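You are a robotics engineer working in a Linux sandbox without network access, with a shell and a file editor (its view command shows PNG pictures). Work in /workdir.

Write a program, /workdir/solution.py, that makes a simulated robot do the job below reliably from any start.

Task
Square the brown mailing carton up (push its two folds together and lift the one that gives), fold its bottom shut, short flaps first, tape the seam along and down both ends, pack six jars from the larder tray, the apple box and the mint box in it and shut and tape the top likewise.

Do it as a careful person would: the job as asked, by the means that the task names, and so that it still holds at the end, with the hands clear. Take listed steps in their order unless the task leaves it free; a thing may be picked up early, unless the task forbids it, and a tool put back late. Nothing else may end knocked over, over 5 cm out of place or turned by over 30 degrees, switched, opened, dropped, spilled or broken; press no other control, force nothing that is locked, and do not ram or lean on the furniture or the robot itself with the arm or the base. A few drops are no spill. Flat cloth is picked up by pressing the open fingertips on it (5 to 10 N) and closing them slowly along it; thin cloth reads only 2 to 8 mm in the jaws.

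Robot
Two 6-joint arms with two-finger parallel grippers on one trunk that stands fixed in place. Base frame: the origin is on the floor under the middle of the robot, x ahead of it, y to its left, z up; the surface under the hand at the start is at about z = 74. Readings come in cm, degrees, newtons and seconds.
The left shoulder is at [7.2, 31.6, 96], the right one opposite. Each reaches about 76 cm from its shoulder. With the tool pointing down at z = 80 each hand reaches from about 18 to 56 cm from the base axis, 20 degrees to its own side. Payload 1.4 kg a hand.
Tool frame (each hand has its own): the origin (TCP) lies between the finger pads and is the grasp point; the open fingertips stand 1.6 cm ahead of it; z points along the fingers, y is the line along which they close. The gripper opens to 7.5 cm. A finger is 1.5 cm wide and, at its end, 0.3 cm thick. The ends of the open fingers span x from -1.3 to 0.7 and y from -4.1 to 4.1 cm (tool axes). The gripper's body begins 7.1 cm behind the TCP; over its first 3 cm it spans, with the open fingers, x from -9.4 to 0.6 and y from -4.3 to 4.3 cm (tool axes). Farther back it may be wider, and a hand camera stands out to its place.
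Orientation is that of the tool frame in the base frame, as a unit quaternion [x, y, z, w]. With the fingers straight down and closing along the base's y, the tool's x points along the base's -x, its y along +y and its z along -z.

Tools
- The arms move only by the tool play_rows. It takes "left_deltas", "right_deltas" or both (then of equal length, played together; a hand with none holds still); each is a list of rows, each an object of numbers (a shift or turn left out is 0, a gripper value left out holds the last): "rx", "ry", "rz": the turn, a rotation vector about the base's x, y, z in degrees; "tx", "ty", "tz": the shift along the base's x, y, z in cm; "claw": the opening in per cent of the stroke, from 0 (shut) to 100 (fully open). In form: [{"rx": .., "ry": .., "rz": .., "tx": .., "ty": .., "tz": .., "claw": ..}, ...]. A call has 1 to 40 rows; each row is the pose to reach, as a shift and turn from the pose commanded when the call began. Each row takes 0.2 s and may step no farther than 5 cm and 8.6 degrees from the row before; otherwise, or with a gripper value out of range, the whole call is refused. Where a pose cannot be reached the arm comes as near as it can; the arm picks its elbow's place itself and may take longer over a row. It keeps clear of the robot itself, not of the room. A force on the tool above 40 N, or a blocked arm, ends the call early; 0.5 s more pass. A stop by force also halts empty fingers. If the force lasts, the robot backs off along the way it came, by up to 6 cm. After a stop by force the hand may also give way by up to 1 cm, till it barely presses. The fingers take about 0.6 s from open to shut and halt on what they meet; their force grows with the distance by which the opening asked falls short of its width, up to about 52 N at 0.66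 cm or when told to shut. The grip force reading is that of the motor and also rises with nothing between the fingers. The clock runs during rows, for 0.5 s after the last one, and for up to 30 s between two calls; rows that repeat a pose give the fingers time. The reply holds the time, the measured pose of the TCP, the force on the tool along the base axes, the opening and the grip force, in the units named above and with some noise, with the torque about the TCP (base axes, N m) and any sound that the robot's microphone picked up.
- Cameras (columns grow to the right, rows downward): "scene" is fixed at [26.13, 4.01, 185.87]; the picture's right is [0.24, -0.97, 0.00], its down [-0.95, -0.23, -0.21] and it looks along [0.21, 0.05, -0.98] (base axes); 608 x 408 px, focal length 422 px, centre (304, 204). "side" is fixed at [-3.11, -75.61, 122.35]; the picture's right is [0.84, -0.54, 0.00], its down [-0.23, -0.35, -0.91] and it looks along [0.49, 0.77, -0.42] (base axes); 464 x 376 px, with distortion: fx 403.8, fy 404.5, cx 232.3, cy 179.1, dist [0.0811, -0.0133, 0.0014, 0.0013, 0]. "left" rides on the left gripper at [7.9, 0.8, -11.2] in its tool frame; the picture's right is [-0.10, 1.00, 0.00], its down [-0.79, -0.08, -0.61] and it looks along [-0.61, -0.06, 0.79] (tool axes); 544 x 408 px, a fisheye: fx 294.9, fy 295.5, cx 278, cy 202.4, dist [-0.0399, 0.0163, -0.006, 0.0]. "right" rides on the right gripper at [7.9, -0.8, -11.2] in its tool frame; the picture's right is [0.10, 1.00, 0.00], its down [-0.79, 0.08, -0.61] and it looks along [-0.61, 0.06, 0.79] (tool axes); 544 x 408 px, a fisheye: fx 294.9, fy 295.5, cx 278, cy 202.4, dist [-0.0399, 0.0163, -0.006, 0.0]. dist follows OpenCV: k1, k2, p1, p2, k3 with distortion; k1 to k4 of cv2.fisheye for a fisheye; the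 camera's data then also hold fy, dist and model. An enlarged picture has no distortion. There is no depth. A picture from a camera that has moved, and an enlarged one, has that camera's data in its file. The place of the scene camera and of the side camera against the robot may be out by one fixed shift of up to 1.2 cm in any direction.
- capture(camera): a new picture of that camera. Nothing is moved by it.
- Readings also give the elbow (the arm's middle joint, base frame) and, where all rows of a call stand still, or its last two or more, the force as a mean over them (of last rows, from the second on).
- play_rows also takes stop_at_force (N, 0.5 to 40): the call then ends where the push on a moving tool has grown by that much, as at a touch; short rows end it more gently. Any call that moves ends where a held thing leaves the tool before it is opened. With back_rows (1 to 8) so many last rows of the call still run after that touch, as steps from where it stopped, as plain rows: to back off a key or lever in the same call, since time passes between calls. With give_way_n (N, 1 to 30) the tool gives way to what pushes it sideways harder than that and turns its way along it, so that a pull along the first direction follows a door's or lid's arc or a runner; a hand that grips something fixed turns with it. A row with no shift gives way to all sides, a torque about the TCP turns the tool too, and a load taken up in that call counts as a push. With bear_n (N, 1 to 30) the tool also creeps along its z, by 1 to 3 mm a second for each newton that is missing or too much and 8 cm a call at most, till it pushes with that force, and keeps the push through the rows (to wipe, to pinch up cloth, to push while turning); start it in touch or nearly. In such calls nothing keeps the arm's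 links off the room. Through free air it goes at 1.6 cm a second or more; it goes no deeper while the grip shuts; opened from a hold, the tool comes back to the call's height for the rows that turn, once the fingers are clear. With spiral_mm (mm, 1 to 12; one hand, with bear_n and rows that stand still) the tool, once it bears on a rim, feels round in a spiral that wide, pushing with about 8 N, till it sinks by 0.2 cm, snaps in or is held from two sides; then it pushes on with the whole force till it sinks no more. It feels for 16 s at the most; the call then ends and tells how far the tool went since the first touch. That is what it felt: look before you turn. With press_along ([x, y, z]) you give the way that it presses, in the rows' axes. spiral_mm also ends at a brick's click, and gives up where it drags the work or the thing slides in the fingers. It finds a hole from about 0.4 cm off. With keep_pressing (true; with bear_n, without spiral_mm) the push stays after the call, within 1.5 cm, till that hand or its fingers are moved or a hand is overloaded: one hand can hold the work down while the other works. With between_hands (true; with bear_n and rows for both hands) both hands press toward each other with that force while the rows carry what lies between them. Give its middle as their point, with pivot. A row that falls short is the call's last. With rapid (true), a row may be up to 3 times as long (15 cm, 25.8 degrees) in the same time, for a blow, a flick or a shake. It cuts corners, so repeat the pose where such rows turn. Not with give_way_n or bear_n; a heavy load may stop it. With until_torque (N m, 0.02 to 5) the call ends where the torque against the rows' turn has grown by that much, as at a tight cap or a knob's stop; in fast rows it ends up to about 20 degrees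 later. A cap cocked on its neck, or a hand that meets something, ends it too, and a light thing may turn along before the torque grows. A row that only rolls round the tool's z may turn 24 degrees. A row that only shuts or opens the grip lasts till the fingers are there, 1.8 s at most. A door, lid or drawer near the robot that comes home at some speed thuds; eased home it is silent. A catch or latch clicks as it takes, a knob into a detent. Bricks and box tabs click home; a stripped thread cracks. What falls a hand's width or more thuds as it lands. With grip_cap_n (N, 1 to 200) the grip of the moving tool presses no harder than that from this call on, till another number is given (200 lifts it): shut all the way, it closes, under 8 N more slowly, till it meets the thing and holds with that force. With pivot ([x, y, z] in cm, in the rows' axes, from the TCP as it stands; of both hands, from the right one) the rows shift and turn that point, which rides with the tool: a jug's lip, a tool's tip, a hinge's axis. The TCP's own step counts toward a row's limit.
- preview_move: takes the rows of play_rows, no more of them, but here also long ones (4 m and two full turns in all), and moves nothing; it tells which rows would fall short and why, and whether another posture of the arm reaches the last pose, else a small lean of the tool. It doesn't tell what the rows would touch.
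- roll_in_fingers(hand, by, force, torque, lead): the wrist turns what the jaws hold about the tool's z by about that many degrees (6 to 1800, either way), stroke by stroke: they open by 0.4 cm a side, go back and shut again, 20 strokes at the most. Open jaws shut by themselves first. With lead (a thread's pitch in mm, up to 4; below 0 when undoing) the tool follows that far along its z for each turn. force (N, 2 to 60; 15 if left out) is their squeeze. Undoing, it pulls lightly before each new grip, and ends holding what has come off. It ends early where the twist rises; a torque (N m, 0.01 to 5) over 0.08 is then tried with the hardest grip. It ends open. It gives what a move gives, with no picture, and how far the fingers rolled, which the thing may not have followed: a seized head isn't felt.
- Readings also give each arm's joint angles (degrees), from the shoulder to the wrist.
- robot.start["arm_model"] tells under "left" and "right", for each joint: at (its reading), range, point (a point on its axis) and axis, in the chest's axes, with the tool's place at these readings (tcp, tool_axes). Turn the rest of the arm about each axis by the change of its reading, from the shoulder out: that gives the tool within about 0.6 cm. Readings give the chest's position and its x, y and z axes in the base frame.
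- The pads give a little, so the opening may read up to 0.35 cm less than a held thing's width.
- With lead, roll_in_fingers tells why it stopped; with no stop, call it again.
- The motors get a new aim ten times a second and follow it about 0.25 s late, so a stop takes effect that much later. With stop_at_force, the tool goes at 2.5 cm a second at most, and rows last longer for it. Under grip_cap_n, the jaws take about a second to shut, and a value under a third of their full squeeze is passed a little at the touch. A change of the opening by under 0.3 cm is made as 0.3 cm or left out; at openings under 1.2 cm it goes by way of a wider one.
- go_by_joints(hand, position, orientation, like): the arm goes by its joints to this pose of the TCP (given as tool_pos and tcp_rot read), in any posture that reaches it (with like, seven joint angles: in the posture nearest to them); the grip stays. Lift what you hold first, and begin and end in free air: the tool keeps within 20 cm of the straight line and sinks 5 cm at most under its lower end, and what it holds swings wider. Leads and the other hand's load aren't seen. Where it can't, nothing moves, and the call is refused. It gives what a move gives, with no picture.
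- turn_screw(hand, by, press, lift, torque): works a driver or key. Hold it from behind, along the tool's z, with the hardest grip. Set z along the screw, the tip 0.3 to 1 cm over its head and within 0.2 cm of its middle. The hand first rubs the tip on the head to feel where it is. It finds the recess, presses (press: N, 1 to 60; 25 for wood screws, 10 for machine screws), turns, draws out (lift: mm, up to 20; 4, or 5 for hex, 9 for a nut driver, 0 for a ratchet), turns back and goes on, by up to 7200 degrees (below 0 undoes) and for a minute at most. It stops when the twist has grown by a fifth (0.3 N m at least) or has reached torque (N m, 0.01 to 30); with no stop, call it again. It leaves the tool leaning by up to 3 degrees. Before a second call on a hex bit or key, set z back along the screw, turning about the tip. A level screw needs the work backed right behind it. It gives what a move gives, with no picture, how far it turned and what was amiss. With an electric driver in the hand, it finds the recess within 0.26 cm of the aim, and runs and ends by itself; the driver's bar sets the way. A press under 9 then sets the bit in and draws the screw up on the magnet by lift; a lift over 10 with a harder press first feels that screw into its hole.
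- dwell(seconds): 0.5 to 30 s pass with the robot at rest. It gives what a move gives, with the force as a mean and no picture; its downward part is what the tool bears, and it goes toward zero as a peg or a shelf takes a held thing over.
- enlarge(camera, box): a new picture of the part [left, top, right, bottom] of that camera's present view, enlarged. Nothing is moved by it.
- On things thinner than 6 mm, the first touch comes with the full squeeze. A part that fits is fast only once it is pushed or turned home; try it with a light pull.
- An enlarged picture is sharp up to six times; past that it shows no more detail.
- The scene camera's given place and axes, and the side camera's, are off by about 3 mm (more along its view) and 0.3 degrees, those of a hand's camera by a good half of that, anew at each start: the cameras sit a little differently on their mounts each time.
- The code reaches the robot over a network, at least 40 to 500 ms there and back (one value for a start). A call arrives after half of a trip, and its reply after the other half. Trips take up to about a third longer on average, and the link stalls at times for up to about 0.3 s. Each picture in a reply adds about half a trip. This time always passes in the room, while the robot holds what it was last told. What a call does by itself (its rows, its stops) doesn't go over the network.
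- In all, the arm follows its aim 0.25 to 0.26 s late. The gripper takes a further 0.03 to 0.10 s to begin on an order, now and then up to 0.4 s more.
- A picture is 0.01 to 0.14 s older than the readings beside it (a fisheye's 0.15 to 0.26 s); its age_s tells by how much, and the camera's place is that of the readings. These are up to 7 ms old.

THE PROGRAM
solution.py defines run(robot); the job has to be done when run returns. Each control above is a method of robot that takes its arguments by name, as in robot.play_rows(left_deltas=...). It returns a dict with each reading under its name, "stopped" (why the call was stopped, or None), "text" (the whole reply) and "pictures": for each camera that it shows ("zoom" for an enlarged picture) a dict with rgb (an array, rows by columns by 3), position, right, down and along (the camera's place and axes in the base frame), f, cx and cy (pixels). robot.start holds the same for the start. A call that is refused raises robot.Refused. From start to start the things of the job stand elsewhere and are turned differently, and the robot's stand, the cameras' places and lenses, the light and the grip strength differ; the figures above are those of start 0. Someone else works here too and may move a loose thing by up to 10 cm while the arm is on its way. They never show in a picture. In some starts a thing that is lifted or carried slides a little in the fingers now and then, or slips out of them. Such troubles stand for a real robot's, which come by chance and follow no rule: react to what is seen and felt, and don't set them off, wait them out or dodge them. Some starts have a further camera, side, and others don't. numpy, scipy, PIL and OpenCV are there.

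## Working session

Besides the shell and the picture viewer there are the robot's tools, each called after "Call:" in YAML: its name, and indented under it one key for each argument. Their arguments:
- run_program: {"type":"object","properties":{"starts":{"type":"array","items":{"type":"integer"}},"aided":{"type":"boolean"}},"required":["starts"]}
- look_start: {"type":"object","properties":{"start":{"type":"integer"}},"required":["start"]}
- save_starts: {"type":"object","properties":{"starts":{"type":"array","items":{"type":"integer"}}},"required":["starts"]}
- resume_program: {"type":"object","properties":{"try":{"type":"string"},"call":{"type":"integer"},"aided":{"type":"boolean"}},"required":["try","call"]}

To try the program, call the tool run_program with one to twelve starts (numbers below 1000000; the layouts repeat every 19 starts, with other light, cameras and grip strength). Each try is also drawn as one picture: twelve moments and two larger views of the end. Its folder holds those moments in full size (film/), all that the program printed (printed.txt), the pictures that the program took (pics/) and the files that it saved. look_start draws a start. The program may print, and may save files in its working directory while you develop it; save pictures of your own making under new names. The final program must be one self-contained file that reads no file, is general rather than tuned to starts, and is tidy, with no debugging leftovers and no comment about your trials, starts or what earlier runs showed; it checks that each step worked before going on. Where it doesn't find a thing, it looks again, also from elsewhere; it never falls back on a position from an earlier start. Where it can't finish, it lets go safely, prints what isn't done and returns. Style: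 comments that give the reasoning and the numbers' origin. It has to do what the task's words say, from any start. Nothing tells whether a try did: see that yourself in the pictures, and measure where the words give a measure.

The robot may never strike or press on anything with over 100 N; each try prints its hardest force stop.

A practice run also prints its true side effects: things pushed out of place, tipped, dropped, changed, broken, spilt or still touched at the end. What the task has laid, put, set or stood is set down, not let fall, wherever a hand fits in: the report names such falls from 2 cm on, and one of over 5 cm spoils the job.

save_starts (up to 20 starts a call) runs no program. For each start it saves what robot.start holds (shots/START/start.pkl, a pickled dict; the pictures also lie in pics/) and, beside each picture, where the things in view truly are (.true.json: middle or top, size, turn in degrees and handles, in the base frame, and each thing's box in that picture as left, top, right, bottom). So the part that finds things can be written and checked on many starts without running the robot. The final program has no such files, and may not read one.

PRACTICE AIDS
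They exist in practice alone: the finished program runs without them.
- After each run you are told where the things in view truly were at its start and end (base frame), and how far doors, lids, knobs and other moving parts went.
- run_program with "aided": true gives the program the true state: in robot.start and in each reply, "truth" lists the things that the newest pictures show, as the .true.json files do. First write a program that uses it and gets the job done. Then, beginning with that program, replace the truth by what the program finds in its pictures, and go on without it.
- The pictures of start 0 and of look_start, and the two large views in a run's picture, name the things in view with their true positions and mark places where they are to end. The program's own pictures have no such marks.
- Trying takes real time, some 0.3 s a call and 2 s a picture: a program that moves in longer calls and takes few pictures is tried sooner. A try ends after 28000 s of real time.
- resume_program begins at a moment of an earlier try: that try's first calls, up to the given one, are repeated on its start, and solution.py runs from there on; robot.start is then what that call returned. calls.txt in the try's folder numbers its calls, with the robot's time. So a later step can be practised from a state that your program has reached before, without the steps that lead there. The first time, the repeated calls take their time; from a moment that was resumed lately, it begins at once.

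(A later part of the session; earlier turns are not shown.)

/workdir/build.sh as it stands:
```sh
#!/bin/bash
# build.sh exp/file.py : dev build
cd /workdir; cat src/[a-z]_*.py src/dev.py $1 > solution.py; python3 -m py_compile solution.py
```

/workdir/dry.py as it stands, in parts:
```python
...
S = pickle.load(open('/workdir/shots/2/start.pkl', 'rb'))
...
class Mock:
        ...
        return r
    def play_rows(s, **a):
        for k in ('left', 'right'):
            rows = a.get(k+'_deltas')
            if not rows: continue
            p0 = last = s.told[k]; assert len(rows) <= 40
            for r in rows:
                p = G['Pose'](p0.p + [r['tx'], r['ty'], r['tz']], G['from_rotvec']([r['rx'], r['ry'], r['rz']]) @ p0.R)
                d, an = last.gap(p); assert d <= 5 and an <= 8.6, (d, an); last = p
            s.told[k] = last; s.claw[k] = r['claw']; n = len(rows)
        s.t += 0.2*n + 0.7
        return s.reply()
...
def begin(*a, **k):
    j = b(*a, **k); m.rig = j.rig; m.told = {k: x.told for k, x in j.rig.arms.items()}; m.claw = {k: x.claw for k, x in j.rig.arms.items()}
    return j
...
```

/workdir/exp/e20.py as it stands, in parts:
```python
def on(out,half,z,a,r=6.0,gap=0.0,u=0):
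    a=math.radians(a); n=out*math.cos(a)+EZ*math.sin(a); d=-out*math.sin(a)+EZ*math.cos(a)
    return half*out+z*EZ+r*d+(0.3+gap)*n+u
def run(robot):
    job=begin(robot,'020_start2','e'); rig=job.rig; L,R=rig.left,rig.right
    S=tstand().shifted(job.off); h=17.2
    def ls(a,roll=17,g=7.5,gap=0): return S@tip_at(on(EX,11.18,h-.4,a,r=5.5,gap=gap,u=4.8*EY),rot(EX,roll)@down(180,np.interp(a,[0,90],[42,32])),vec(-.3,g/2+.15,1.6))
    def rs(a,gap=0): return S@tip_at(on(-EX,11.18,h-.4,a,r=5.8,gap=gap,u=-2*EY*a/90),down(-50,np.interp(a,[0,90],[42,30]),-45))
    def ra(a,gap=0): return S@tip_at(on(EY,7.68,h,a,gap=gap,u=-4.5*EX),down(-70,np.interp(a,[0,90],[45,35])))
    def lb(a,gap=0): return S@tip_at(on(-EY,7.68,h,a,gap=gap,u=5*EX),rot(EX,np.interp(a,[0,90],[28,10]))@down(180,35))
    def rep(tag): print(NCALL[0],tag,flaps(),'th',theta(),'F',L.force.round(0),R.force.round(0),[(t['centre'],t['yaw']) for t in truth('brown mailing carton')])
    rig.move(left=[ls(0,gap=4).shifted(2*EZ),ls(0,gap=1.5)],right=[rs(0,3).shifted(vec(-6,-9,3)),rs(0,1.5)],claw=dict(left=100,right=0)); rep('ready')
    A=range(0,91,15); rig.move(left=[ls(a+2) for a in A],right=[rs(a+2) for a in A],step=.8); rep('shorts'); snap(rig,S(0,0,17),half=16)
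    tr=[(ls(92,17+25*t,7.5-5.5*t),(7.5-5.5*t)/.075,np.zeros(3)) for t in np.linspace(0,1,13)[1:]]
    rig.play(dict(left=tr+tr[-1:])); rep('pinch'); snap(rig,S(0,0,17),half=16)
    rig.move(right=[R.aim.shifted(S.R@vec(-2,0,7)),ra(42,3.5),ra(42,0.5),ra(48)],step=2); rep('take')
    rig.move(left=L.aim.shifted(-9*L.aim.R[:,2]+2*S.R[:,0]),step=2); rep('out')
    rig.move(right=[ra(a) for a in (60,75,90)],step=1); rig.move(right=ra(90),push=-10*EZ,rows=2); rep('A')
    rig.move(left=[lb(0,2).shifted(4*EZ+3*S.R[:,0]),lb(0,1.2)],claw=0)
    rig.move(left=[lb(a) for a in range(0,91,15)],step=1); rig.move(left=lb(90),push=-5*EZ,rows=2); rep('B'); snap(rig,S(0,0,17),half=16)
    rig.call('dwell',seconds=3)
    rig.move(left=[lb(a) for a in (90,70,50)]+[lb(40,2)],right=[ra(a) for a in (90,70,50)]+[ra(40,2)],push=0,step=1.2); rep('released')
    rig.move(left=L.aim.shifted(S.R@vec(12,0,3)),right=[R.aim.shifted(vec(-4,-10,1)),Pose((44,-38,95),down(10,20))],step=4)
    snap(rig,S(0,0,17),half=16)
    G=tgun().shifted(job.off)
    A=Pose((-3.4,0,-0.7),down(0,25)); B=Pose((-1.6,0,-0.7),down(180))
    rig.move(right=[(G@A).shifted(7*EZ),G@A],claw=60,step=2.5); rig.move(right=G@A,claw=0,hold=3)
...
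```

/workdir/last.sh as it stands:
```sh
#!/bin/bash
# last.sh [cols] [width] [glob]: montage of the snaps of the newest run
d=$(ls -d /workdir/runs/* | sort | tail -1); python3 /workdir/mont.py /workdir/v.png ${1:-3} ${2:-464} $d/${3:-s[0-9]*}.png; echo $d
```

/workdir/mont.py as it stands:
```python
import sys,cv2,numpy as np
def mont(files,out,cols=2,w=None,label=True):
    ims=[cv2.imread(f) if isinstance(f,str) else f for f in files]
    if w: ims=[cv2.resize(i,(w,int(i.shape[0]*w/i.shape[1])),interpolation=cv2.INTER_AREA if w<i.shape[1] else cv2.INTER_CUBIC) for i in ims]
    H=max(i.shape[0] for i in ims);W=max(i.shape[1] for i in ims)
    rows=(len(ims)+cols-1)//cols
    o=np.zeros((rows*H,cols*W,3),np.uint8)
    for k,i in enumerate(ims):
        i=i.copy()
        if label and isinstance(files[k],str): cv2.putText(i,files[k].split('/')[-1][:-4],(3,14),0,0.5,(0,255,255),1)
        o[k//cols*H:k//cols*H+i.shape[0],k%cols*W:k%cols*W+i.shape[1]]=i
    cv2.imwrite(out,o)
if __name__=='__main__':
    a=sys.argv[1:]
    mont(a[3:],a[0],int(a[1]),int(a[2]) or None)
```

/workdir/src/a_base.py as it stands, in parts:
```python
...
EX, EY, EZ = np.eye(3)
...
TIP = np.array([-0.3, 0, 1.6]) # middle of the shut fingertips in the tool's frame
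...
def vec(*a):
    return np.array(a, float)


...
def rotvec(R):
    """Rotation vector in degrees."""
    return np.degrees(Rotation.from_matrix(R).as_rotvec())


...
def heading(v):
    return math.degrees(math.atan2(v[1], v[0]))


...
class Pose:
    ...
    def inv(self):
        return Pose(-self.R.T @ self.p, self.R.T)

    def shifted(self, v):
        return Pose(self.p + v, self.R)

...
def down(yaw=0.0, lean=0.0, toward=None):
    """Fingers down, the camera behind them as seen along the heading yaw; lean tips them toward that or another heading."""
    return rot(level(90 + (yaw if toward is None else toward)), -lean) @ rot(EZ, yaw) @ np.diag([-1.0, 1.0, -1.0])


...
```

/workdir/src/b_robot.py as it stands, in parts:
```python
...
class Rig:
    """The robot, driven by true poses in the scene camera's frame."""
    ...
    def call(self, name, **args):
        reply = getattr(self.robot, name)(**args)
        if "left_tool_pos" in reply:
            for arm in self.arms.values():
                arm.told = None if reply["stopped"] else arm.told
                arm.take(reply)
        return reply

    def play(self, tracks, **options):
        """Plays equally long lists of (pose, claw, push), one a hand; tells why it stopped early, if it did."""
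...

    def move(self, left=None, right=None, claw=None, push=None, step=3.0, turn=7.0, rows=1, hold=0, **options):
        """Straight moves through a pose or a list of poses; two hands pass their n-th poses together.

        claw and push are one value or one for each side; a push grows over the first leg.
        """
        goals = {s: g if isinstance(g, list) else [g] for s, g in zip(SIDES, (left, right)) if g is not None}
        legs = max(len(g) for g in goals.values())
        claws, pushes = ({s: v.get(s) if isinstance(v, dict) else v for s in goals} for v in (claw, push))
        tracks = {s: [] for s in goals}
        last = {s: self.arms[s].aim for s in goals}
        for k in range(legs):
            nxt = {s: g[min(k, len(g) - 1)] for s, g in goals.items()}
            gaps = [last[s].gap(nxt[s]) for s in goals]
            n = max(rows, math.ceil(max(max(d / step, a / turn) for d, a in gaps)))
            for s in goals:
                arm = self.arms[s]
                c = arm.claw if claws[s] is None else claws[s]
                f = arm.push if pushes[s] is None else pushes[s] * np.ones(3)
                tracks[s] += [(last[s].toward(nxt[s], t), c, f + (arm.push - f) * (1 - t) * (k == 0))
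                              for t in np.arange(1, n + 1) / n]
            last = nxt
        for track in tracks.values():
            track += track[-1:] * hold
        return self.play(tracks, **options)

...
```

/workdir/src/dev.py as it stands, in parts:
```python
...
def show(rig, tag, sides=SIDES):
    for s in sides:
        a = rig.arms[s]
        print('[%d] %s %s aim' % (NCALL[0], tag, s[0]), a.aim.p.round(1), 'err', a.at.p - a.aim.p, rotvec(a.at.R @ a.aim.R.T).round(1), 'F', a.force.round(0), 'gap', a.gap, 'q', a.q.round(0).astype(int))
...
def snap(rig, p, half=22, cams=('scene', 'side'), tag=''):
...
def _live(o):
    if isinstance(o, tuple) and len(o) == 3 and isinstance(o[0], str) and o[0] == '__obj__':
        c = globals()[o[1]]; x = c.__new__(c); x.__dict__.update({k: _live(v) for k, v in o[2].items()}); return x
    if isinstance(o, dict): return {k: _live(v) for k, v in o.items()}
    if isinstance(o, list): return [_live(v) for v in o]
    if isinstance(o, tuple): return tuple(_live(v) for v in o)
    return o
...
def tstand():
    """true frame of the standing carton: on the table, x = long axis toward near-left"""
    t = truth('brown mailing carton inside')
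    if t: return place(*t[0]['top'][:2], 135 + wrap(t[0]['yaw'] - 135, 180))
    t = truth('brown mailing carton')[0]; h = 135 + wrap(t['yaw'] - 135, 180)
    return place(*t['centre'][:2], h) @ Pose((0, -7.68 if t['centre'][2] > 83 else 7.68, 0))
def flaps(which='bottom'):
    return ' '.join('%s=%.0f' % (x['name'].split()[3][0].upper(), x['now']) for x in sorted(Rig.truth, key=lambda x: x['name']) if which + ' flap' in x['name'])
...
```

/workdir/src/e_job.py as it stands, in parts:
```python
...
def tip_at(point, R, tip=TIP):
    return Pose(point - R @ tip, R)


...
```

Call:
resume_program:
  try: "020_start2"
  call: 93
  aided: true

```text
start 2: the program ran to its end; ended at 256 s after 37 calls; force stops 1, the hardest at 43 N; side effects: pc gun is still touched; picture: runs/025_start2/film.png
truly, at the start (base frame, cm): brown mailing carton middle [42.4, 0.3, 74.2], turned -110.0 degrees; jar middle [57.4, 30.7, 77.7], turned -90.0 degrees; brown mailing carton inside top [38.4, 1.7, 81.8], turned -110.0 degrees; jar middle [57.4, 22.3, 77.7], turned -81.0 degrees; jar middle [49.5, 30.7, 77.7], turned -81.0 degrees; jar middle [49.5, 22.3, 77.7], turned -99.0 degrees; jar middle [41.6, 30.7, 77.7], turned -99.0 degrees; jar middle [41.6, 22.3, 77.7], turned -90.0 degrees; apple box middle [43.8, -51.8, 77.6], turned -102.0 degrees; mint box middle [56.1, -49.3, 77.6], turned -58.0 degrees; brown mailing carton back bottom flap middle [29.1, -10.8, 75.1], turned to 0.0 degrees (shut 90.0, open 0.0); brown mailing carton back wall middle [37.1, -13.8, 75.1], turned to 178.0 degrees (shut 90.0, open 0.0); brown mailing carton right bottom flap middle [28.2, -14.2, 74.4], turned to -0.0 degrees (shut 90.0, open 0.0); brown mailing carton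 right wall middle [35.9, -17.1, 74.4], turned to 2.0 degrees (shut 90.0, open 0.0); brown mailing carton back top flap middle [45.2, -16.8, 75.1], turned to 0.0 degrees (shut 90.0, open 0.0); brown mailing carton right top flap middle [43.6, -19.9, 74.4], turned to -0.0 degrees (shut 90.0, open 0.0)
truly, at the end (base frame, cm): brown mailing carton middle [49.7, -8.5, 86.4], turned -40.0 degrees; jar middle [57.4, 30.7, 77.7], turned -90.0 degrees; brown mailing carton inside top [54.7, -2.6, 90.6], turned -40.0 degrees; jar middle [57.4, 22.3, 77.7], turned -81.0 degrees; jar middle [49.5, 30.7, 77.7], turned -81.0 degrees; jar middle [49.5, 22.3, 77.7], turned -99.0 degrees; jar middle [41.6, 30.7, 77.7], turned -99.0 degrees; jar middle [41.6, 22.3, 77.7], turned -90.0 degrees; apple box middle [43.8, -51.8, 77.6], turned -102.0 degrees; mint box middle [56.1, -49.3, 77.6], turned -58.0 degrees; red tape gun middle [61.2, -24.3, 100.9], turned 125.0 degrees; brown mailing carton left wall middle [46.3, 4.6, 86.4], turned to 88.9 degrees (shut 90.0, open 0.0); brown mailing carton left bottom flap middle [46.8, 4.1, 94.5], turned to 10.9 degrees (shut 90.0, open 0.0); brown mailing carton left top flap middle [46.3, 4.6, 78.1], turned to -0.1 degrees (shut 90.0, open 0.0); brown mailing carton right bottom flap middle [61.2, -8.1, 93.4], turned to 47.8 degrees (shut 90.0, open 0.0); brown mailing carton front bottom flap middle [49.7, -8.5, 95.0], turned to -1.2 degrees (shut 90.0, open 0.0)
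truly, parts that move: brown mailing carton back bottom flap turns from 90 (shut) to 0 (open) degrees: 0 at the start, -0.6 to 0 on the way, -0.6 at the end; brown mailing carton back wall turns from 90 (shut) to 0 (open) degrees: 178 at the start, 88.6 to 178 on the way, 90.8 at the end; brown mailing carton right bottom flap turns from 90 (shut) to 0 (open) degrees: -0 at the start, -0 to 89.9 on the way, 47.8 at the end; brown mailing carton right wall turns from 90 (shut) to 0 (open) degrees: 2 at the start, 2 to 92.4 on the way, 88.9 at the end; brown mailing carton back top flap turns from 90 (shut) to 0 (open) degrees: 0 at the start, 0 to 0 on the way, 0 at the end; brown mailing carton right top flap turns from 90 (shut) to 0 (open) degrees: -0 at the start, -0 to -0 on the way, -0 at the end; brown mailing carton front bottom flap turns from 90 (shut) to 0 (open) degrees: 0.6 at the start, -3 to 2.7 on the way, -1.2 at the end; brown mailing carton front top flap turns from 90 (shut) to 0 (open) degrees: 1.3 at the start, -5.5 to 1.3 on the way, -5.5 at the end
94 ready B=-1 F=1 L=0 R=-0 th 89.9 F [-2.  3. -2.] [-5.  0. -2.] [([37.6, -8.4, 86.4], -48.0)]
95 shorts B=-1 F=-2 L=26 R=90 th 92.4 F [-3.  2.  3.] [-2. -2.  2.] [([42.9, -10.9, 86.4], -27.0)]
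[97] T : C [43.0, -10.9, 86.4] yaw -27 tilt 90; backB=-1; frontB=-2; leftB=26; leftW=92; rightB=90; rightW=92
98 pinch B=-1 F=-1 L=23 R=48 th 91.4 F [-3.  0.  4.] [-0. -0.  0.] [([47.0, -12.1, 86.4], -29.0)]
[100] T : C [47.0, -12.1, 86.4] yaw -29 tilt 90; backB=-1; backW=89; frontB=-1; leftB=23; leftW=91; rightB=48
101 take B=-1 F=-3 L=16 R=48 th 90.1 F [-3.  1.  4.] [-1. -1.  3.] [([44.8, -13.6, 86.4], -42.0)]
102 out B=-1 F=-2 L=11 R=48 th 89.4 F [-0. -0. -2.] [-1. -0.  2.] [([44.7, -13.8, 86.4], -42.0)]
  [104] play_rows STOPPED: stopped in row 2 (right hand): the force on the tool passed its limit at 43 N (the reading
104 A B=-1 F=-0 L=11 R=48 th 89.6 F [1. 1. 1.] [ 1. -0.  2.] [([46.5, -11.6, 86.4], -43.0)]
107 B B=-1 F=-0 L=11 R=48 th 89.6 F [ 0. -1.  1.] [-0. -0.  2.] [([46.4, -11.8, 86.4], -43.0)]
[109] T : C [46.4, -11.8, 86.4] yaw -43 tilt 86; backB=-1; frontB=-0; leftB=11; leftT=-0; leftW=90; rightB=48
111 released B=-1 F=-2 L=11 R=48 th 89.6 F [-4.  1. -1.] [2. 0. 1.] [([44.9, -13.3, 86.2], -43.0)]
[114] T : C [49.2, -8.5, 86.4] yaw -42 tilt 90; backB=-1; backW=91; frontB=-1; leftB=11; leftT=-0; leftW=89; red tape gun [53.1, -31.4, 76.9] yaw 15 tilt 0
123 gun B=-1 F=-1 L=11 R=48 th 88.9 F [-0. -0.  0.] [ 1.  0. -4.] [([49.7, -8.5, 86.4], -40.0)]
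    {'name': 'red tape gun', 'centre': [61.2, -24.4, 101.0], 'size': [30.7, 12.5, 5.8], 'yaw': 125.0, 'tilt': 92, 'foot_top_z': [84.5, 117.6], 'handles': [[61.5, -25.2, 110.5]]}
CHECKPOINT g call 124 time 247.0
127 held F=-1 L=11 R=48 th 88.9 F [-0.  0.  2.] [-1.  0. -4.] [([49.7, -8.5, 86.4], -40.0)]
[129] T : C [49.7, -8.5, 86.4] yaw -40 tilt 90; frontB=-1; leftB=11; leftT=-0; leftW=89; red tape gun [61.2, -24.3, 100.9] yaw 125 tilt 92; rightB=48; rightW=89
CHECKPOINT h call 130 time 255.7
```

```bash
cd /workdir && ./last.sh 4 400 's0[0-3]*'
```

```text
/workdir/runs/025_start2
```

View /workdir/v.png

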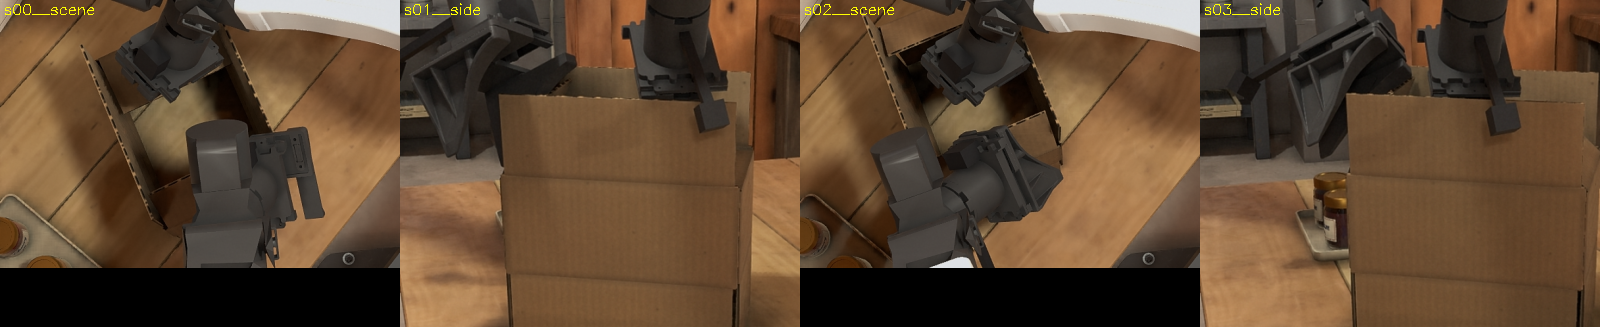

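```bash
cd /workdir && python3 - <<'E'
s=open('exp/e20.py').read()
a=s.index("    rig.move(left=[ls(0,gap=4)"); b=s.index("    tr=[")
s=s[:a]+'''    def lc(a,gap=0): return S@tip_at(on(EX,11.18,h-.4,a,r=5.8,gap=gap),down(180,np.interp(a,[0,90],[46,32])))
    rig.move(left=[lc(0,4).shifted(2*EZ),lc(0,1.5)],right=[rs(0,3).shifted(vec(-6,-9,3)),rs(0,1.5)],claw=0); rep('ready')
    A=range(0,91,15); rig.move(left=[lc(a+2) for a in A],right=[rs(a+2) for a in A],step=.8); rep('shorts')
    rig.move(left=lc(104),step=.8); rig.call('dwell',seconds=2)
    rig.move(left=[lc(80),lc(55),lc(45,1),lc(45,1).shifted(S.R@vec(9,0,1))],step=1.5); rep('left off')
    rig.move(left=ls(50,gap=1.5).shifted(S.R@vec(9,0,0)),claw=100,hold=2)
    rig.move(left=[ls(50,gap=1.5),ls(55),ls(75),ls(92)],step=1); rep('left on'); snap(rig,S(0,0,17),half=16)
'''+s[b:]
s=s.replace("u=-2*EY*a/90)","u=-2*EY*max(a-45,0)/45)").replace("np.interp(a,[0,90],[42,30]),-45","np.interp(a,[0,90],[46,30]),np.interp(a,[0,90],[-35,-45])")
s=s.replace("    rig.move(right=[R.aim.shifted(S.R@vec(-2,0,7))","    if [x['now'] for x in Rig.truth if 'front bottom' in x['name']][0]<25 and not os.environ.get('DRY'): return\n    rig.move(right=[R.aim.shifted(S.R@vec(-2,0,7))")
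open('exp/e21.py','w').write(s)
E
./build.sh exp/e21.py && python3 dry.py
```

```text
  [94] LIMIT right room -14.4 at row 11/16 [ 47.81 -24.14 100.5 ] [ -4.  40.  49.  99.  45. -90.]
  [95] LIMIT right room -2.5 at row 0/18 [ 52.43 -13.6   97.51] [  9.  51.  37.  87.  43. -71.]
dry time 78
```

```bash
cd /workdir && sed -i 's/np.interp(a,\[0,90\],\[46,30\]),np.interp(a,\[0,90\],\[-35,-45\])/np.interp(a,[0,90],[44,30]),-50/' exp/e21.py && ./build.sh exp/e21.py && python3 dry.py
```

```text
dry time 78
```

Call:
resume_program:
  try: "020_start2"
  call: 93
  aided: true

```text
start 2: the program ran to its end; ended at 270 s after 42 calls; force stops 0; side effects: pc carton left bottom is still touched; pc gun is still touched; pc carton front bottom is still touched; picture: runs/026_start2/film.png
truly, at the start (base frame, cm): brown mailing carton middle [42.4, 0.3, 74.2], turned -110.0 degrees; jar middle [57.4, 30.7, 77.7], turned -90.0 degrees; brown mailing carton inside top [38.4, 1.7, 81.8], turned -110.0 degrees; jar middle [57.4, 22.3, 77.7], turned -81.0 degrees; jar middle [49.5, 30.7, 77.7], turned -81.0 degrees; jar middle [49.5, 22.3, 77.7], turned -99.0 degrees; jar middle [41.6, 30.7, 77.7], turned -99.0 degrees; jar middle [41.6, 22.3, 77.7], turned -90.0 degrees; apple box middle [43.8, -51.8, 77.6], turned -102.0 degrees; mint box middle [56.1, -49.3, 77.6], turned -58.0 degrees; brown mailing carton back bottom flap middle [29.1, -10.8, 75.1], turned to 0.0 degrees (shut 90.0, open 0.0); brown mailing carton back wall middle [37.1, -13.8, 75.1], turned to 178.0 degrees (shut 90.0, open 0.0); brown mailing carton right bottom flap middle [28.2, -14.2, 74.4], turned to -0.0 degrees (shut 90.0, open 0.0); brown mailing carton right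 wall middle [35.9, -17.1, 74.4], turned to 2.0 degrees (shut 90.0, open 0.0); brown mailing carton back top flap middle [45.2, -16.8, 75.1], turned to 0.0 degrees (shut 90.0, open 0.0); brown mailing carton right top flap middle [43.6, -19.9, 74.4], turned to -0.0 degrees (shut 90.0, open 0.0)
truly, at the end (base frame, cm): brown mailing carton middle [38.7, -2.3, 86.3], turned -47.0 degrees; jar middle [57.4, 30.7, 77.7], turned -90.0 degrees; jar middle [57.4, 22.3, 77.7], turned -81.0 degrees; jar middle [49.5, 30.7, 77.7], turned -81.0 degrees; jar middle [49.5, 22.3, 77.7], turned -99.0 degrees; jar middle [41.6, 30.7, 77.7], turned -99.0 degrees; jar middle [41.6, 22.3, 77.7], turned -90.0 degrees; apple box middle [43.8, -51.8, 77.6], turned -102.0 degrees; mint box middle [56.1, -49.3, 77.6], turned -58.0 degrees; brown mailing carton front bottom flap middle [39.0, -2.0, 94.9], turned to 7.8 degrees (shut 90.0, open 0.0); brown mailing carton left bottom flap middle [39.4, 8.0, 91.1], turned to 85.5 degrees (shut 90.0, open 0.0); red tape gun middle [61.8, -24.0, 102.1], turned 128.0 degrees; brown mailing carton left wall middle [36.9, 10.9, 86.3], turned to 87.8 degrees (shut 90.0, open 0.0); brown mailing carton right bottom flap middle [50.0, -3.2, 92.9], turned to 55.9 degrees (shut 90.0, open 0.0); brown mailing carton back bottom flap middle [50.3, 7.7, 95.0], turned to -0.5 degrees (shut 90.0, open 0.0); brown mailing carton back wall middle [50.4, 7.7, 86.4], turned to 92.2 degrees (shut 90.0, open 0.0)
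truly, parts that move: brown mailing carton back bottom flap turns from 90 (shut) to 0 (open) degrees: 0 at the start, -0.6 to 0 on the way, -0.5 at the end; brown mailing carton back wall turns from 90 (shut) to 0 (open) degrees: 178 at the start, 88.8 to 178 on the way, 92.2 at the end; brown mailing carton right bottom flap turns from 90 (shut) to 0 (open) degrees: -0 at the start, -0 to 94.4 on the way, 55.9 at the end; brown mailing carton right wall turns from 90 (shut) to 0 (open) degrees: 2 at the start, 2 to 91.2 on the way, 89.3 at the end; brown mailing carton back top flap turns from 90 (shut) to 0 (open) degrees: 0 at the start, 0 to 0 on the way, 0 at the end; brown mailing carton right top flap turns from 90 (shut) to 0 (open) degrees: -0 at the start, -0 to -0 on the way, -0 at the end; brown mailing carton front bottom flap turns from 90 (shut) to 0 (open) degrees: 0.6 at the start, 0.5 to 28 on the way, 7.8 at the end; brown mailing carton front top flap turns from 90 (shut) to 0 (open) degrees: 1.3 at the start, -1.1 to 16.1 on the way, 16 at the end
94 ready B=-1 F=1 L=0 R=-0 th 89.9 F [-1.  2. -1.] [-5.  1. -2.] [([37.6, -8.4, 86.4], -48.0)]
95 shorts B=-1 F=1 L=93 R=94 th 87.6 F [1. 1. 5.] [ 1. -2.  4.] [([38.2, -7.9, 86.4], -46.0)]
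98 left off B=-1 F=1 L=58 R=94 th 87.4 F [ 2. -2.  1.] [-0. -1.  4.] [([38.1, -7.9, 86.4], -46.0)]
100 left on B=-1 F=0 L=91 R=94 th 87.4 F [-2.  2.  3.] [-2. -1.  1.] [([38.1, -7.9, 86.4], -46.0)]
[102] T : C [38.1, -7.9, 86.4] yaw -46 tilt 90; backB=-1; backW=93; frontB=0; leftB=92; rightB=94; rightW=87
  [103] play_rows STOPPED: stopped in row 13 (left hand): the held thing left the tool; the commanded pose is now the
103 pinch B=-1 F=27 L=82 R=92 th 91.2 F [-1. -0.  1.] [ 0. -0.  2.] [([38.2, -7.8, 86.4], -50.0)]
[105] T : C [38.2, -7.8, 86.4] yaw -50 tilt 90; backB=-1; backW=89; frontB=27; leftB=82; rightB=92; rightW=91
106 take B=-1 F=28 L=82 R=86 th 91.1 F [2. 2. 2.] [-4. -4.  6.] [([39.1, -7.3, 86.4], -47.0)]
107 out B=-1 F=10 L=79 R=71 th 89.2 F [ 2. -2.  1.] [-1.  0. -0.] [([36.4, -1.4, 90.2], -53.0)]
109 A B=-0 F=10 L=78 R=71 th 89.3 F [ 0. -1.  1.] [-3. -1.  0.] [([38.7, -0.9, 86.4], -45.0)]
112 B B=-0 F=11 L=79 R=72 th 89.2 F [-10.   4.  32.] [-1. -2.  2.] [([48.1, -7.7, 85.4], -50.0)]
[114] T : C [48.1, -7.7, 85.4] yaw -50 tilt 75; backB=-0; frontB=11; frontT=16; leftB=79; leftW=89; rightB=72
116 released B=-0 F=11 L=79 R=72 th 89.2 F [-0.  2.  4.] [ 0.  0. -1.] [([50.8, -4.0, 87.5], -48.0)]
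[119] T : C [40.9, 3.1, 91.0] yaw -46 tilt 101; backB=-0; backW=91; frontB=9; leftB=79; leftW=89; rightB=67
128 gun B=-0 F=9 L=79 R=67 th 88.9 F [ 1. -1. -0.] [-3.  0. -4.] [([40.9, 3.2, 91.1], -46.0)]
    {'name': 'red tape gun', 'centre': [61.8, -24.1, 102.0], 'size': [30.7, 12.5, 5.8], 'yaw': 129.0, 'tilt': 91, 'foot_top_z': [85.5, 118.5], 'handles': [[62.2, -24.7, 111.5]]}
CHECKPOINT g call 129 time 261.0
132 held B=-0 F=8 L=86 R=56 th 87.8 F [-0. -2. 30.] [-2.  0. -4.] [([38.7, -2.3, 86.3], -47.0)]
[134] T : C [38.7, -2.3, 86.3] yaw -47 tilt 90; backB=-0; frontB=8; leftB=86; leftW=88; red tape gun [61.8, -24.0, 102.1] yaw 128 tilt 91; rightB=56
CHECKPOINT h call 135 time 269.7
```

```bash
cd /workdir && ./last.sh 2 700 's0[0-3]*'; python3 - <<'E'
exec(open('/workdir/off.py').read())
import pickle
with open('/workdir/runs/026_start2/states.pkl','rb') as f:
    while True:
        try: n,arms,t=pickle.load(f)
        except EOFError: break
        if n in (100,103,106):
            a=_live(arms)['left']; print(n,'gap',a.gap,'grip',a.grip,'at',a.at.p,'aim',a.aim.p,rotvec(a.at.R@a.aim.R.T), a.lag)
E
grep -n "103" runs/026_start2/calls.txt | cut -c1-400
```

```text
/workdir/runs/026_start2
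100 gap 7.48 grip 0.2 at [33.23 -3.28 93.26] aim [33.42 -3.46 93.19] [-0.23  0.17  0.32] [ 0.06  0.6  -0.61  0.28  0.08 -0.35]
103 gap 1.94 grip 5.4 at [35.39 -1.87 93.57] aim [35.9  -1.24 92.57] [-2.89 -0.1  -1.95] [0. 0. 0. 0. 0. 0.]
106 gap 1.87 grip 1.4 at [35.87 -1.73 93.45] aim [35.39 -1.87 93.57] [ 0.25 -1.1   0.47] [ 0.24 -0.02 -0.03  0.61 -0.7   0.29]
103:103 201.2 s play_rows
```

View /workdir/v.png

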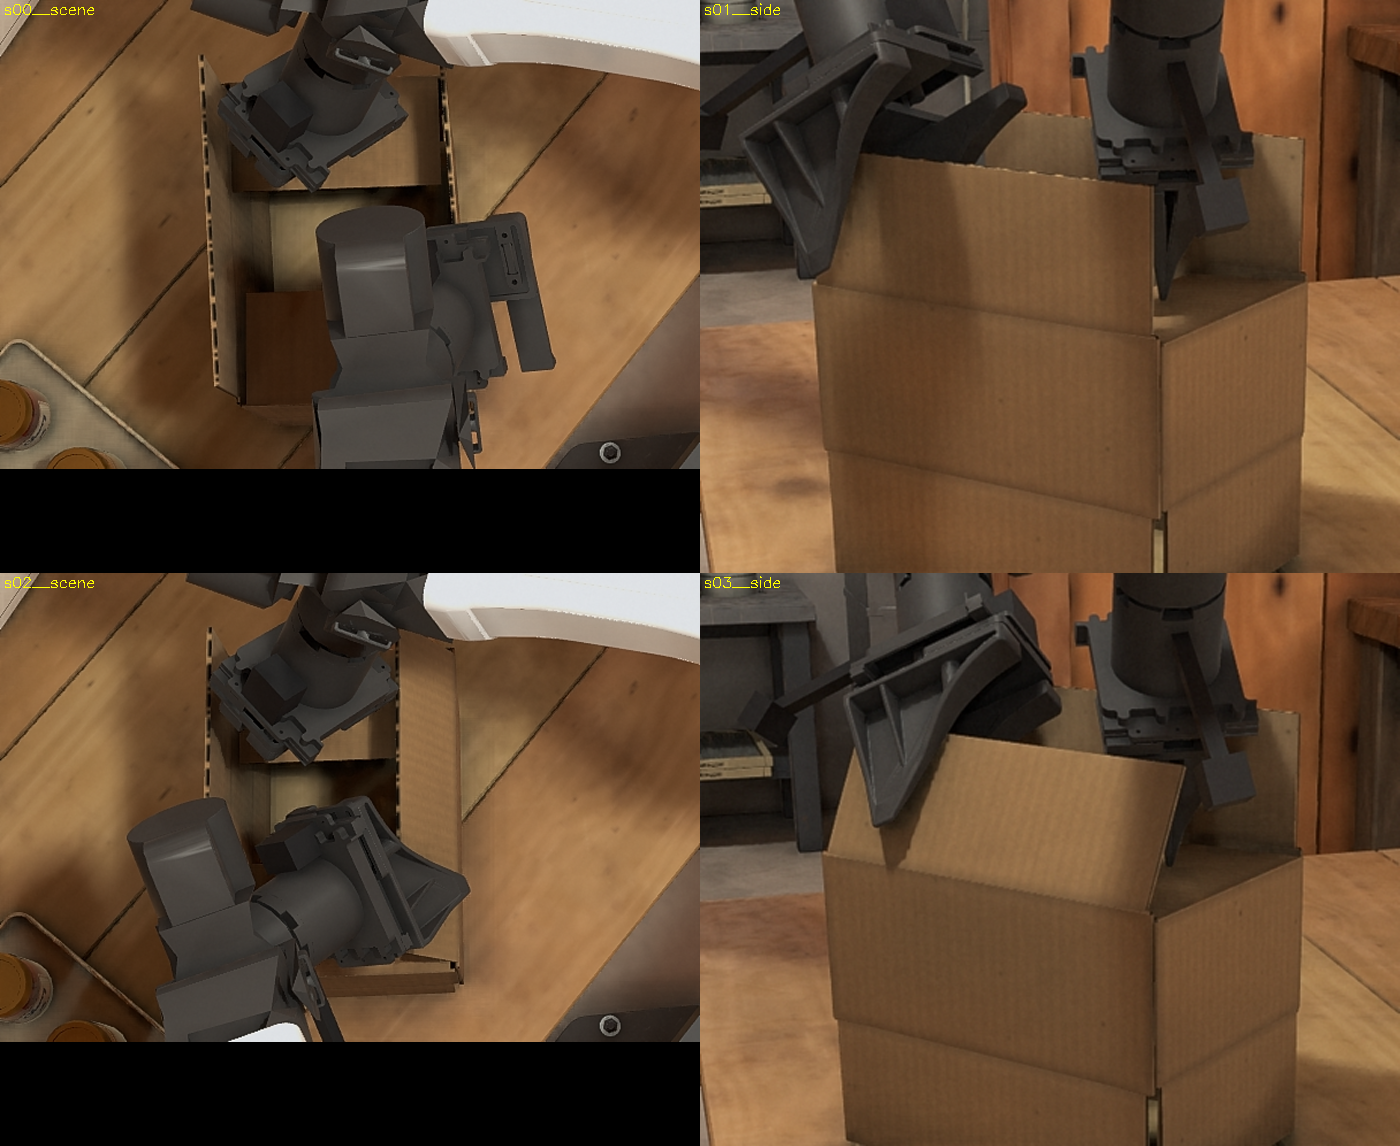

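```bash
cd /workdir && cat > k.py <<'E'
exec(open('/workdir/off.py').read())
job=_live(pickle.load(open('/workdir/runs/020_start2/ck_e.pkl','rb'))[1]); print('off',job.off)
with open('/workdir/runs/026_start2/states.pkl','rb') as f:
    while True:
        try: n,arms,t=pickle.load(f)
        except EOFError: break
        if n in (95,100,103,104,106):
            Rig.truth=t; S=tstand().shifted(job.off); a=_live(arms)['left']; r=_live(arms)['right']
            print(n,flaps(),S.p,heading(S.R[:,0]))
            for tag,P in (('at',a.at),('aim',a.aim)):
                T=S.inv()@P; g=a.gap
                print('  ',tag,'inner',T(-.3,g/2+.15,1.6),'outer',T(-.3,-g/2-.15,1.6),'y axis',T.R[:,1],'gap',g)
            print('   right',(S.inv()@r.at)(TIP))
            if n==104:
                for x in t:
                    if 'bottom flap' in x['name']: print(x['name'],x['now'],S.inv()(np.array(x['pivot'])+job.off),S.inv()(np.array(x['centre'])+job.off))
E
python3 k.py; grep -a "STOPPED" runs/026_start2/printed.txt
```

```text
off [0.64 0.27 0.  ]
95 B=-1 F=1 L=93 R=94 [44.34 -2.33 74.  ] 134.0
   at inner [ 5.61  0.26 16.87] outer [ 5.62  0.56 16.86] y axis [-0.03 -1.    0.  ] gap 0.0
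   aim inner [ 5.07  0.36 16.9 ] outer [ 5.08  0.66 16.9 ] y axis [-0.03 -1.   -0.  ] gap 0.0
   right [-6.2  -1.07 17.02]
100 B=-1 F=0 L=91 R=94 [44.34 -2.33 74.  ] 134.0
   at inner [ 5.82  5.33 16.96] outer [ 6.04 12.75 19.27] y axis [-0.03 -0.95 -0.3 ] gap 7.48
   aim inner [ 5.54  5.31 16.91] outer [ 5.8  12.75 19.19] y axis [-0.03 -0.96 -0.29] gap 7.48
   right [-6.1  -1.2  17.08]
103 B=-1 F=27 L=82 R=92 [44.74 -2.63 74.  ] 130.0
   at inner [ 5.42  6.7  17.98] outer [ 5.48  8.31 19.53] y axis [-0.03 -0.72 -0.69] gap 1.94
   aim inner [ 5.64  5.81 16.93] outer [ 5.59  7.47 18.43] y axis [ 0.03 -0.74 -0.67] gap 1.94
   right [-5.47 -2.28 17.31]
104 B=-1 F=27 L=82 R=92 [44.74 -2.63 74.  ] 130.0
   at inner [ 5.42  6.7  17.98] outer [ 5.48  8.31 19.53] y axis [-0.03 -0.72 -0.69] gap 1.94
   aim inner [ 5.42  6.7  17.98] outer [ 5.48  8.31 19.53] y axis [-0.03 -0.72 -0.69] gap 1.94
   right [-5.47 -2.28 17.31]
brown mailing carton right bottom flap 92.0 [-11.    -0.04  16.8 ] [-7.25  0.08 16.7 ]
brown mailing carton front bottom flap 27.0 [ 0.04  7.67 17.2 ] [ 0.05  5.97 20.6 ]
brown mailing carton left bottom flap 81.5 [11.36 -0.   16.8 ] [ 7.61 -0.12 17.4 ]
brown mailing carton back bottom flap -0.6 [ 0.32 -7.71 17.2 ] [ 0.32 -7.71 21.  ]
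106 B=-1 F=28 L=82 R=86 [45.34 -1.83 74.  ] 133.0
   at inner [ 5.35  6.93 17.88] outer [ 5.49  8.51 19.36] y axis [-0.06 -0.73 -0.68] gap 1.87
   aim inner [ 5.59  7.41 18.  ] outer [ 5.73  8.97 19.51] y axis [-0.06 -0.72 -0.69] gap 1.87
   right [-4.35  5.5  21.74]
  [103] play_rows STOPPED: stopped in row 13 (left hand): the held thing left the tool; the commanded pose is now the
```

```bash
cd /workdir && python3 - <<'E'
s=open('src/b_robot.py').read()
print(s[s.index('    def play'):s.index('    def move')].count('\n'))
s=open('exp/e21.py').read()
s=s.replace("job=begin(robot,'020_start2','e'); rig=job.rig; L,R=rig.left,rig.right\n    S=tstand().shifted(job.off); h=17.2",
 "job=begin(robot,'020_start2','e'); S=tstand().shifted(job.off); h=17.2\n    job=begin(robot,'020_start2','e',at=('026_start2',100)); rig=job.rig; L,R=rig.left,rig.right")
a=s.index("    rig.move(left=[lc(0,4)"); b=s.index("    if [x['now']")
s=s[:a]+'''    rig.move(left=ls(100),right=rs(100),step=.8)
    tr=[(ls(100,17+28*t,7.5-5.7*t),(7.5-5.7*t)/.075) for t in np.linspace(0,1,13)[1:]]
    tr=[(p,c,p.R[:,1]*4*(k+1)/12) for k,(p,c) in enumerate(tr)]
    if rig.play(dict(left=tr[:6])): rig.play(dict(left=tr[5:6]))
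    rep('half'); show(rig,'half',['left'])
    if rig.play(dict(left=tr[6:]+tr[-1:])): rig.play(dict(left=tr[-1:]*2))
    rep('pinch'); show(rig,'pinch',['left']); snap(rig,S(0,0,17),half=16)
'''+s[b:]
s=s.replace("[0]<25 and","[0]<35 and").replace("S.R[:,0]),step=2); rep('out')","S.R[:,0]),step=2,push=0,claw=35); rep('out')")
s=s.replace("    rig.move(left=[lb(0,2)","    if [x['now'] for x in Rig.truth if 'front bottom' in x['name']][0]<75 and not os.environ.get('DRY'): return\n    rig.move(left=[lb(0,2)")
open('exp/e22.py','w').write(s)
E
./build.sh exp/e22.py && python3 dry.py
```

```text
25

dry time 60
```

Call:
resume_program:
  try: "026_start2"
  call: 100
  aided: true

```text
start 2: the program ran to its end; ended at 203 s after 5 calls; force stops 0; side effects: pc carton is still touched; pc carton left bottom is still touched; pc carton right bottom is still touched; pc carton front bottom is still touched; picture: runs/027_start2/film.png
truly, at the start (base frame, cm): brown mailing carton middle [42.4, 0.3, 74.2], turned -110.0 degrees; jar middle [57.4, 30.7, 77.7], turned -90.0 degrees; brown mailing carton inside top [38.4, 1.7, 81.8], turned -110.0 degrees; jar middle [57.4, 22.3, 77.7], turned -81.0 degrees; jar middle [49.5, 30.7, 77.7], turned -81.0 degrees; jar middle [49.5, 22.3, 77.7], turned -99.0 degrees; jar middle [41.6, 30.7, 77.7], turned -99.0 degrees; jar middle [41.6, 22.3, 77.7], turned -90.0 degrees; apple box middle [43.8, -51.8, 77.6], turned -102.0 degrees; mint box middle [56.1, -49.3, 77.6], turned -58.0 degrees; brown mailing carton back bottom flap middle [29.1, -10.8, 75.1], turned to 0.0 degrees (shut 90.0, open 0.0); brown mailing carton back wall middle [37.1, -13.8, 75.1], turned to 178.0 degrees (shut 90.0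, open 0.0); brown mailing carton right bottom flap middle [28.2, -14.2, 74.4], turned to -0.0 degrees (shut 90.0, open 0.0); brown mailing carton right wall middle [35.9, -17.1, 74.4], turned to 2.0 degrees (shut 90.0, open 0.0); brown mailing carton back top flap middle [45.2, -16.8, 75.1], turned to 0.0 degrees (shut 90.0, open 0.0); brown mailing carton right top flap middle [43.6, -19.9, 74.4], turned to -0.0 degrees (shut 90.0, open 0.0)
truly, at the end (base frame, cm): brown mailing carton middle [39.3, -7.0, 86.4], turned -48.0 degrees; jar middle [57.4, 30.7, 77.7], turned -90.0 degrees; jar middle [57.4, 22.3, 77.7], turned -81.0 degrees; jar middle [49.5, 30.7, 77.7], turned -81.0 degrees; jar middle [49.5, 22.3, 77.7], turned -99.0 degrees; jar middle [41.6, 30.7, 77.7], turned -99.0 degrees; jar middle [41.6, 22.3, 77.7], turned -90.0 degrees; apple box middle [43.8, -51.8, 77.6], turned -102.0 degrees; mint box middle [56.1, -49.3, 77.6], turned -58.0 degrees; brown mailing carton right bottom flap middle [50.0, -7.4, 90.2], turned to 99.3 degrees (shut 90.0, open 0.0); brown mailing carton front bottom flap middle [40.3, -6.0, 94.8], turned to 21.6 degrees (shut 90.0, open 0.0); brown mailing carton right wall middle [52.5, -10.2, 86.4], turned to 89.6 degrees (shut 90.0, open 0.0); brown mailing carton left bottom flap middle [40.1, 3.6, 90.7], turned to 91.5 degrees (shut 90.0, open 0.0); brown mailing carton back bottom flap middle [50.8, 3.3, 95.0], turned to -0.6 degrees (shut 90.0, open 0.0); brown mailing carton back wall middle [50.8, 3.3, 86.4], turned to 90.4 degrees (shut 90.0, open 0.0); brown mailing carton left wall middle [37.5, 6.5, 86.4], turned to 89.6 degrees (shut 90.0, open 0.0)
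truly, parts that move: brown mailing carton back bottom flap turns from 90 (shut) to 0 (open) degrees: 0 at the start, -0.6 to 0 on the way, -0.6 at the end; brown mailing carton back wall turns from 90 (shut) to 0 (open) degrees: 178 at the start, 90.4 to 178 on the way, 90.4 at the end; brown mailing carton right bottom flap turns from 90 (shut) to 0 (open) degrees: -0 at the start, -0 to 102.8 on the way, 99.3 at the end; brown mailing carton right wall turns from 90 (shut) to 0 (open) degrees: 2 at the start, 2 to 89.9 on the way, 89.6 at the end; brown mailing carton back top flap turns from 90 (shut) to 0 (open) degrees: 0 at the start, 0 to 0 on the way, 0 at the end; brown mailing carton right top flap turns from 90 (shut) to 0 (open) degrees: -0 at the start, -0 to -0 on the way, -0 at the end; brown mailing carton front bottom flap turns from 90 (shut) to 0 (open) degrees: 0.6 at the start, 0.5 to 21.6 on the way, 21.6 at the end; brown mailing carton front top flap turns from 90 (shut) to 0 (open) degrees: 1.3 at the start, 1.3 to 1.3 on the way, 1.3 at the end
102 half B=-1 F=6 L=97 R=102 th 88.7 F [-3. -1.  4.] [-0. -2.  2.] [([38.4, -7.6, 86.4], -48.0)]
[102] half l aim [34.8 -2.2 92.4] err [ 0.27 -0.22  0.34] [-0.7 -1.3 -0.3] F [-3. -1.  4.] gap 4.66 q [ 36  18 103  26  57  13]
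103 pinch B=-1 F=22 L=92 R=99 th 89.6 F [-2. -5. 13.] [ 1.  2. -2.] [([39.3, -7.0, 86.4], -48.0)]
[103] pinch l aim [36.  -1.1 91.7] err [ 0.01 -0.83  1.18] [-3.8 -2.4 -2.5] F [-2. -5. 13.] gap 3.37 q [ 29  23 102  23  39  13]
[105] T : C [39.3, -7.0, 86.4] yaw -48 tilt 90; backB=-1; backW=90; frontB=22; leftB=92; rightB=99; rightW=90
```

```bash
cd /workdir && ./last.sh 2 800 's0[0-1]*'
```

```text
/workdir/runs/027_start2
```

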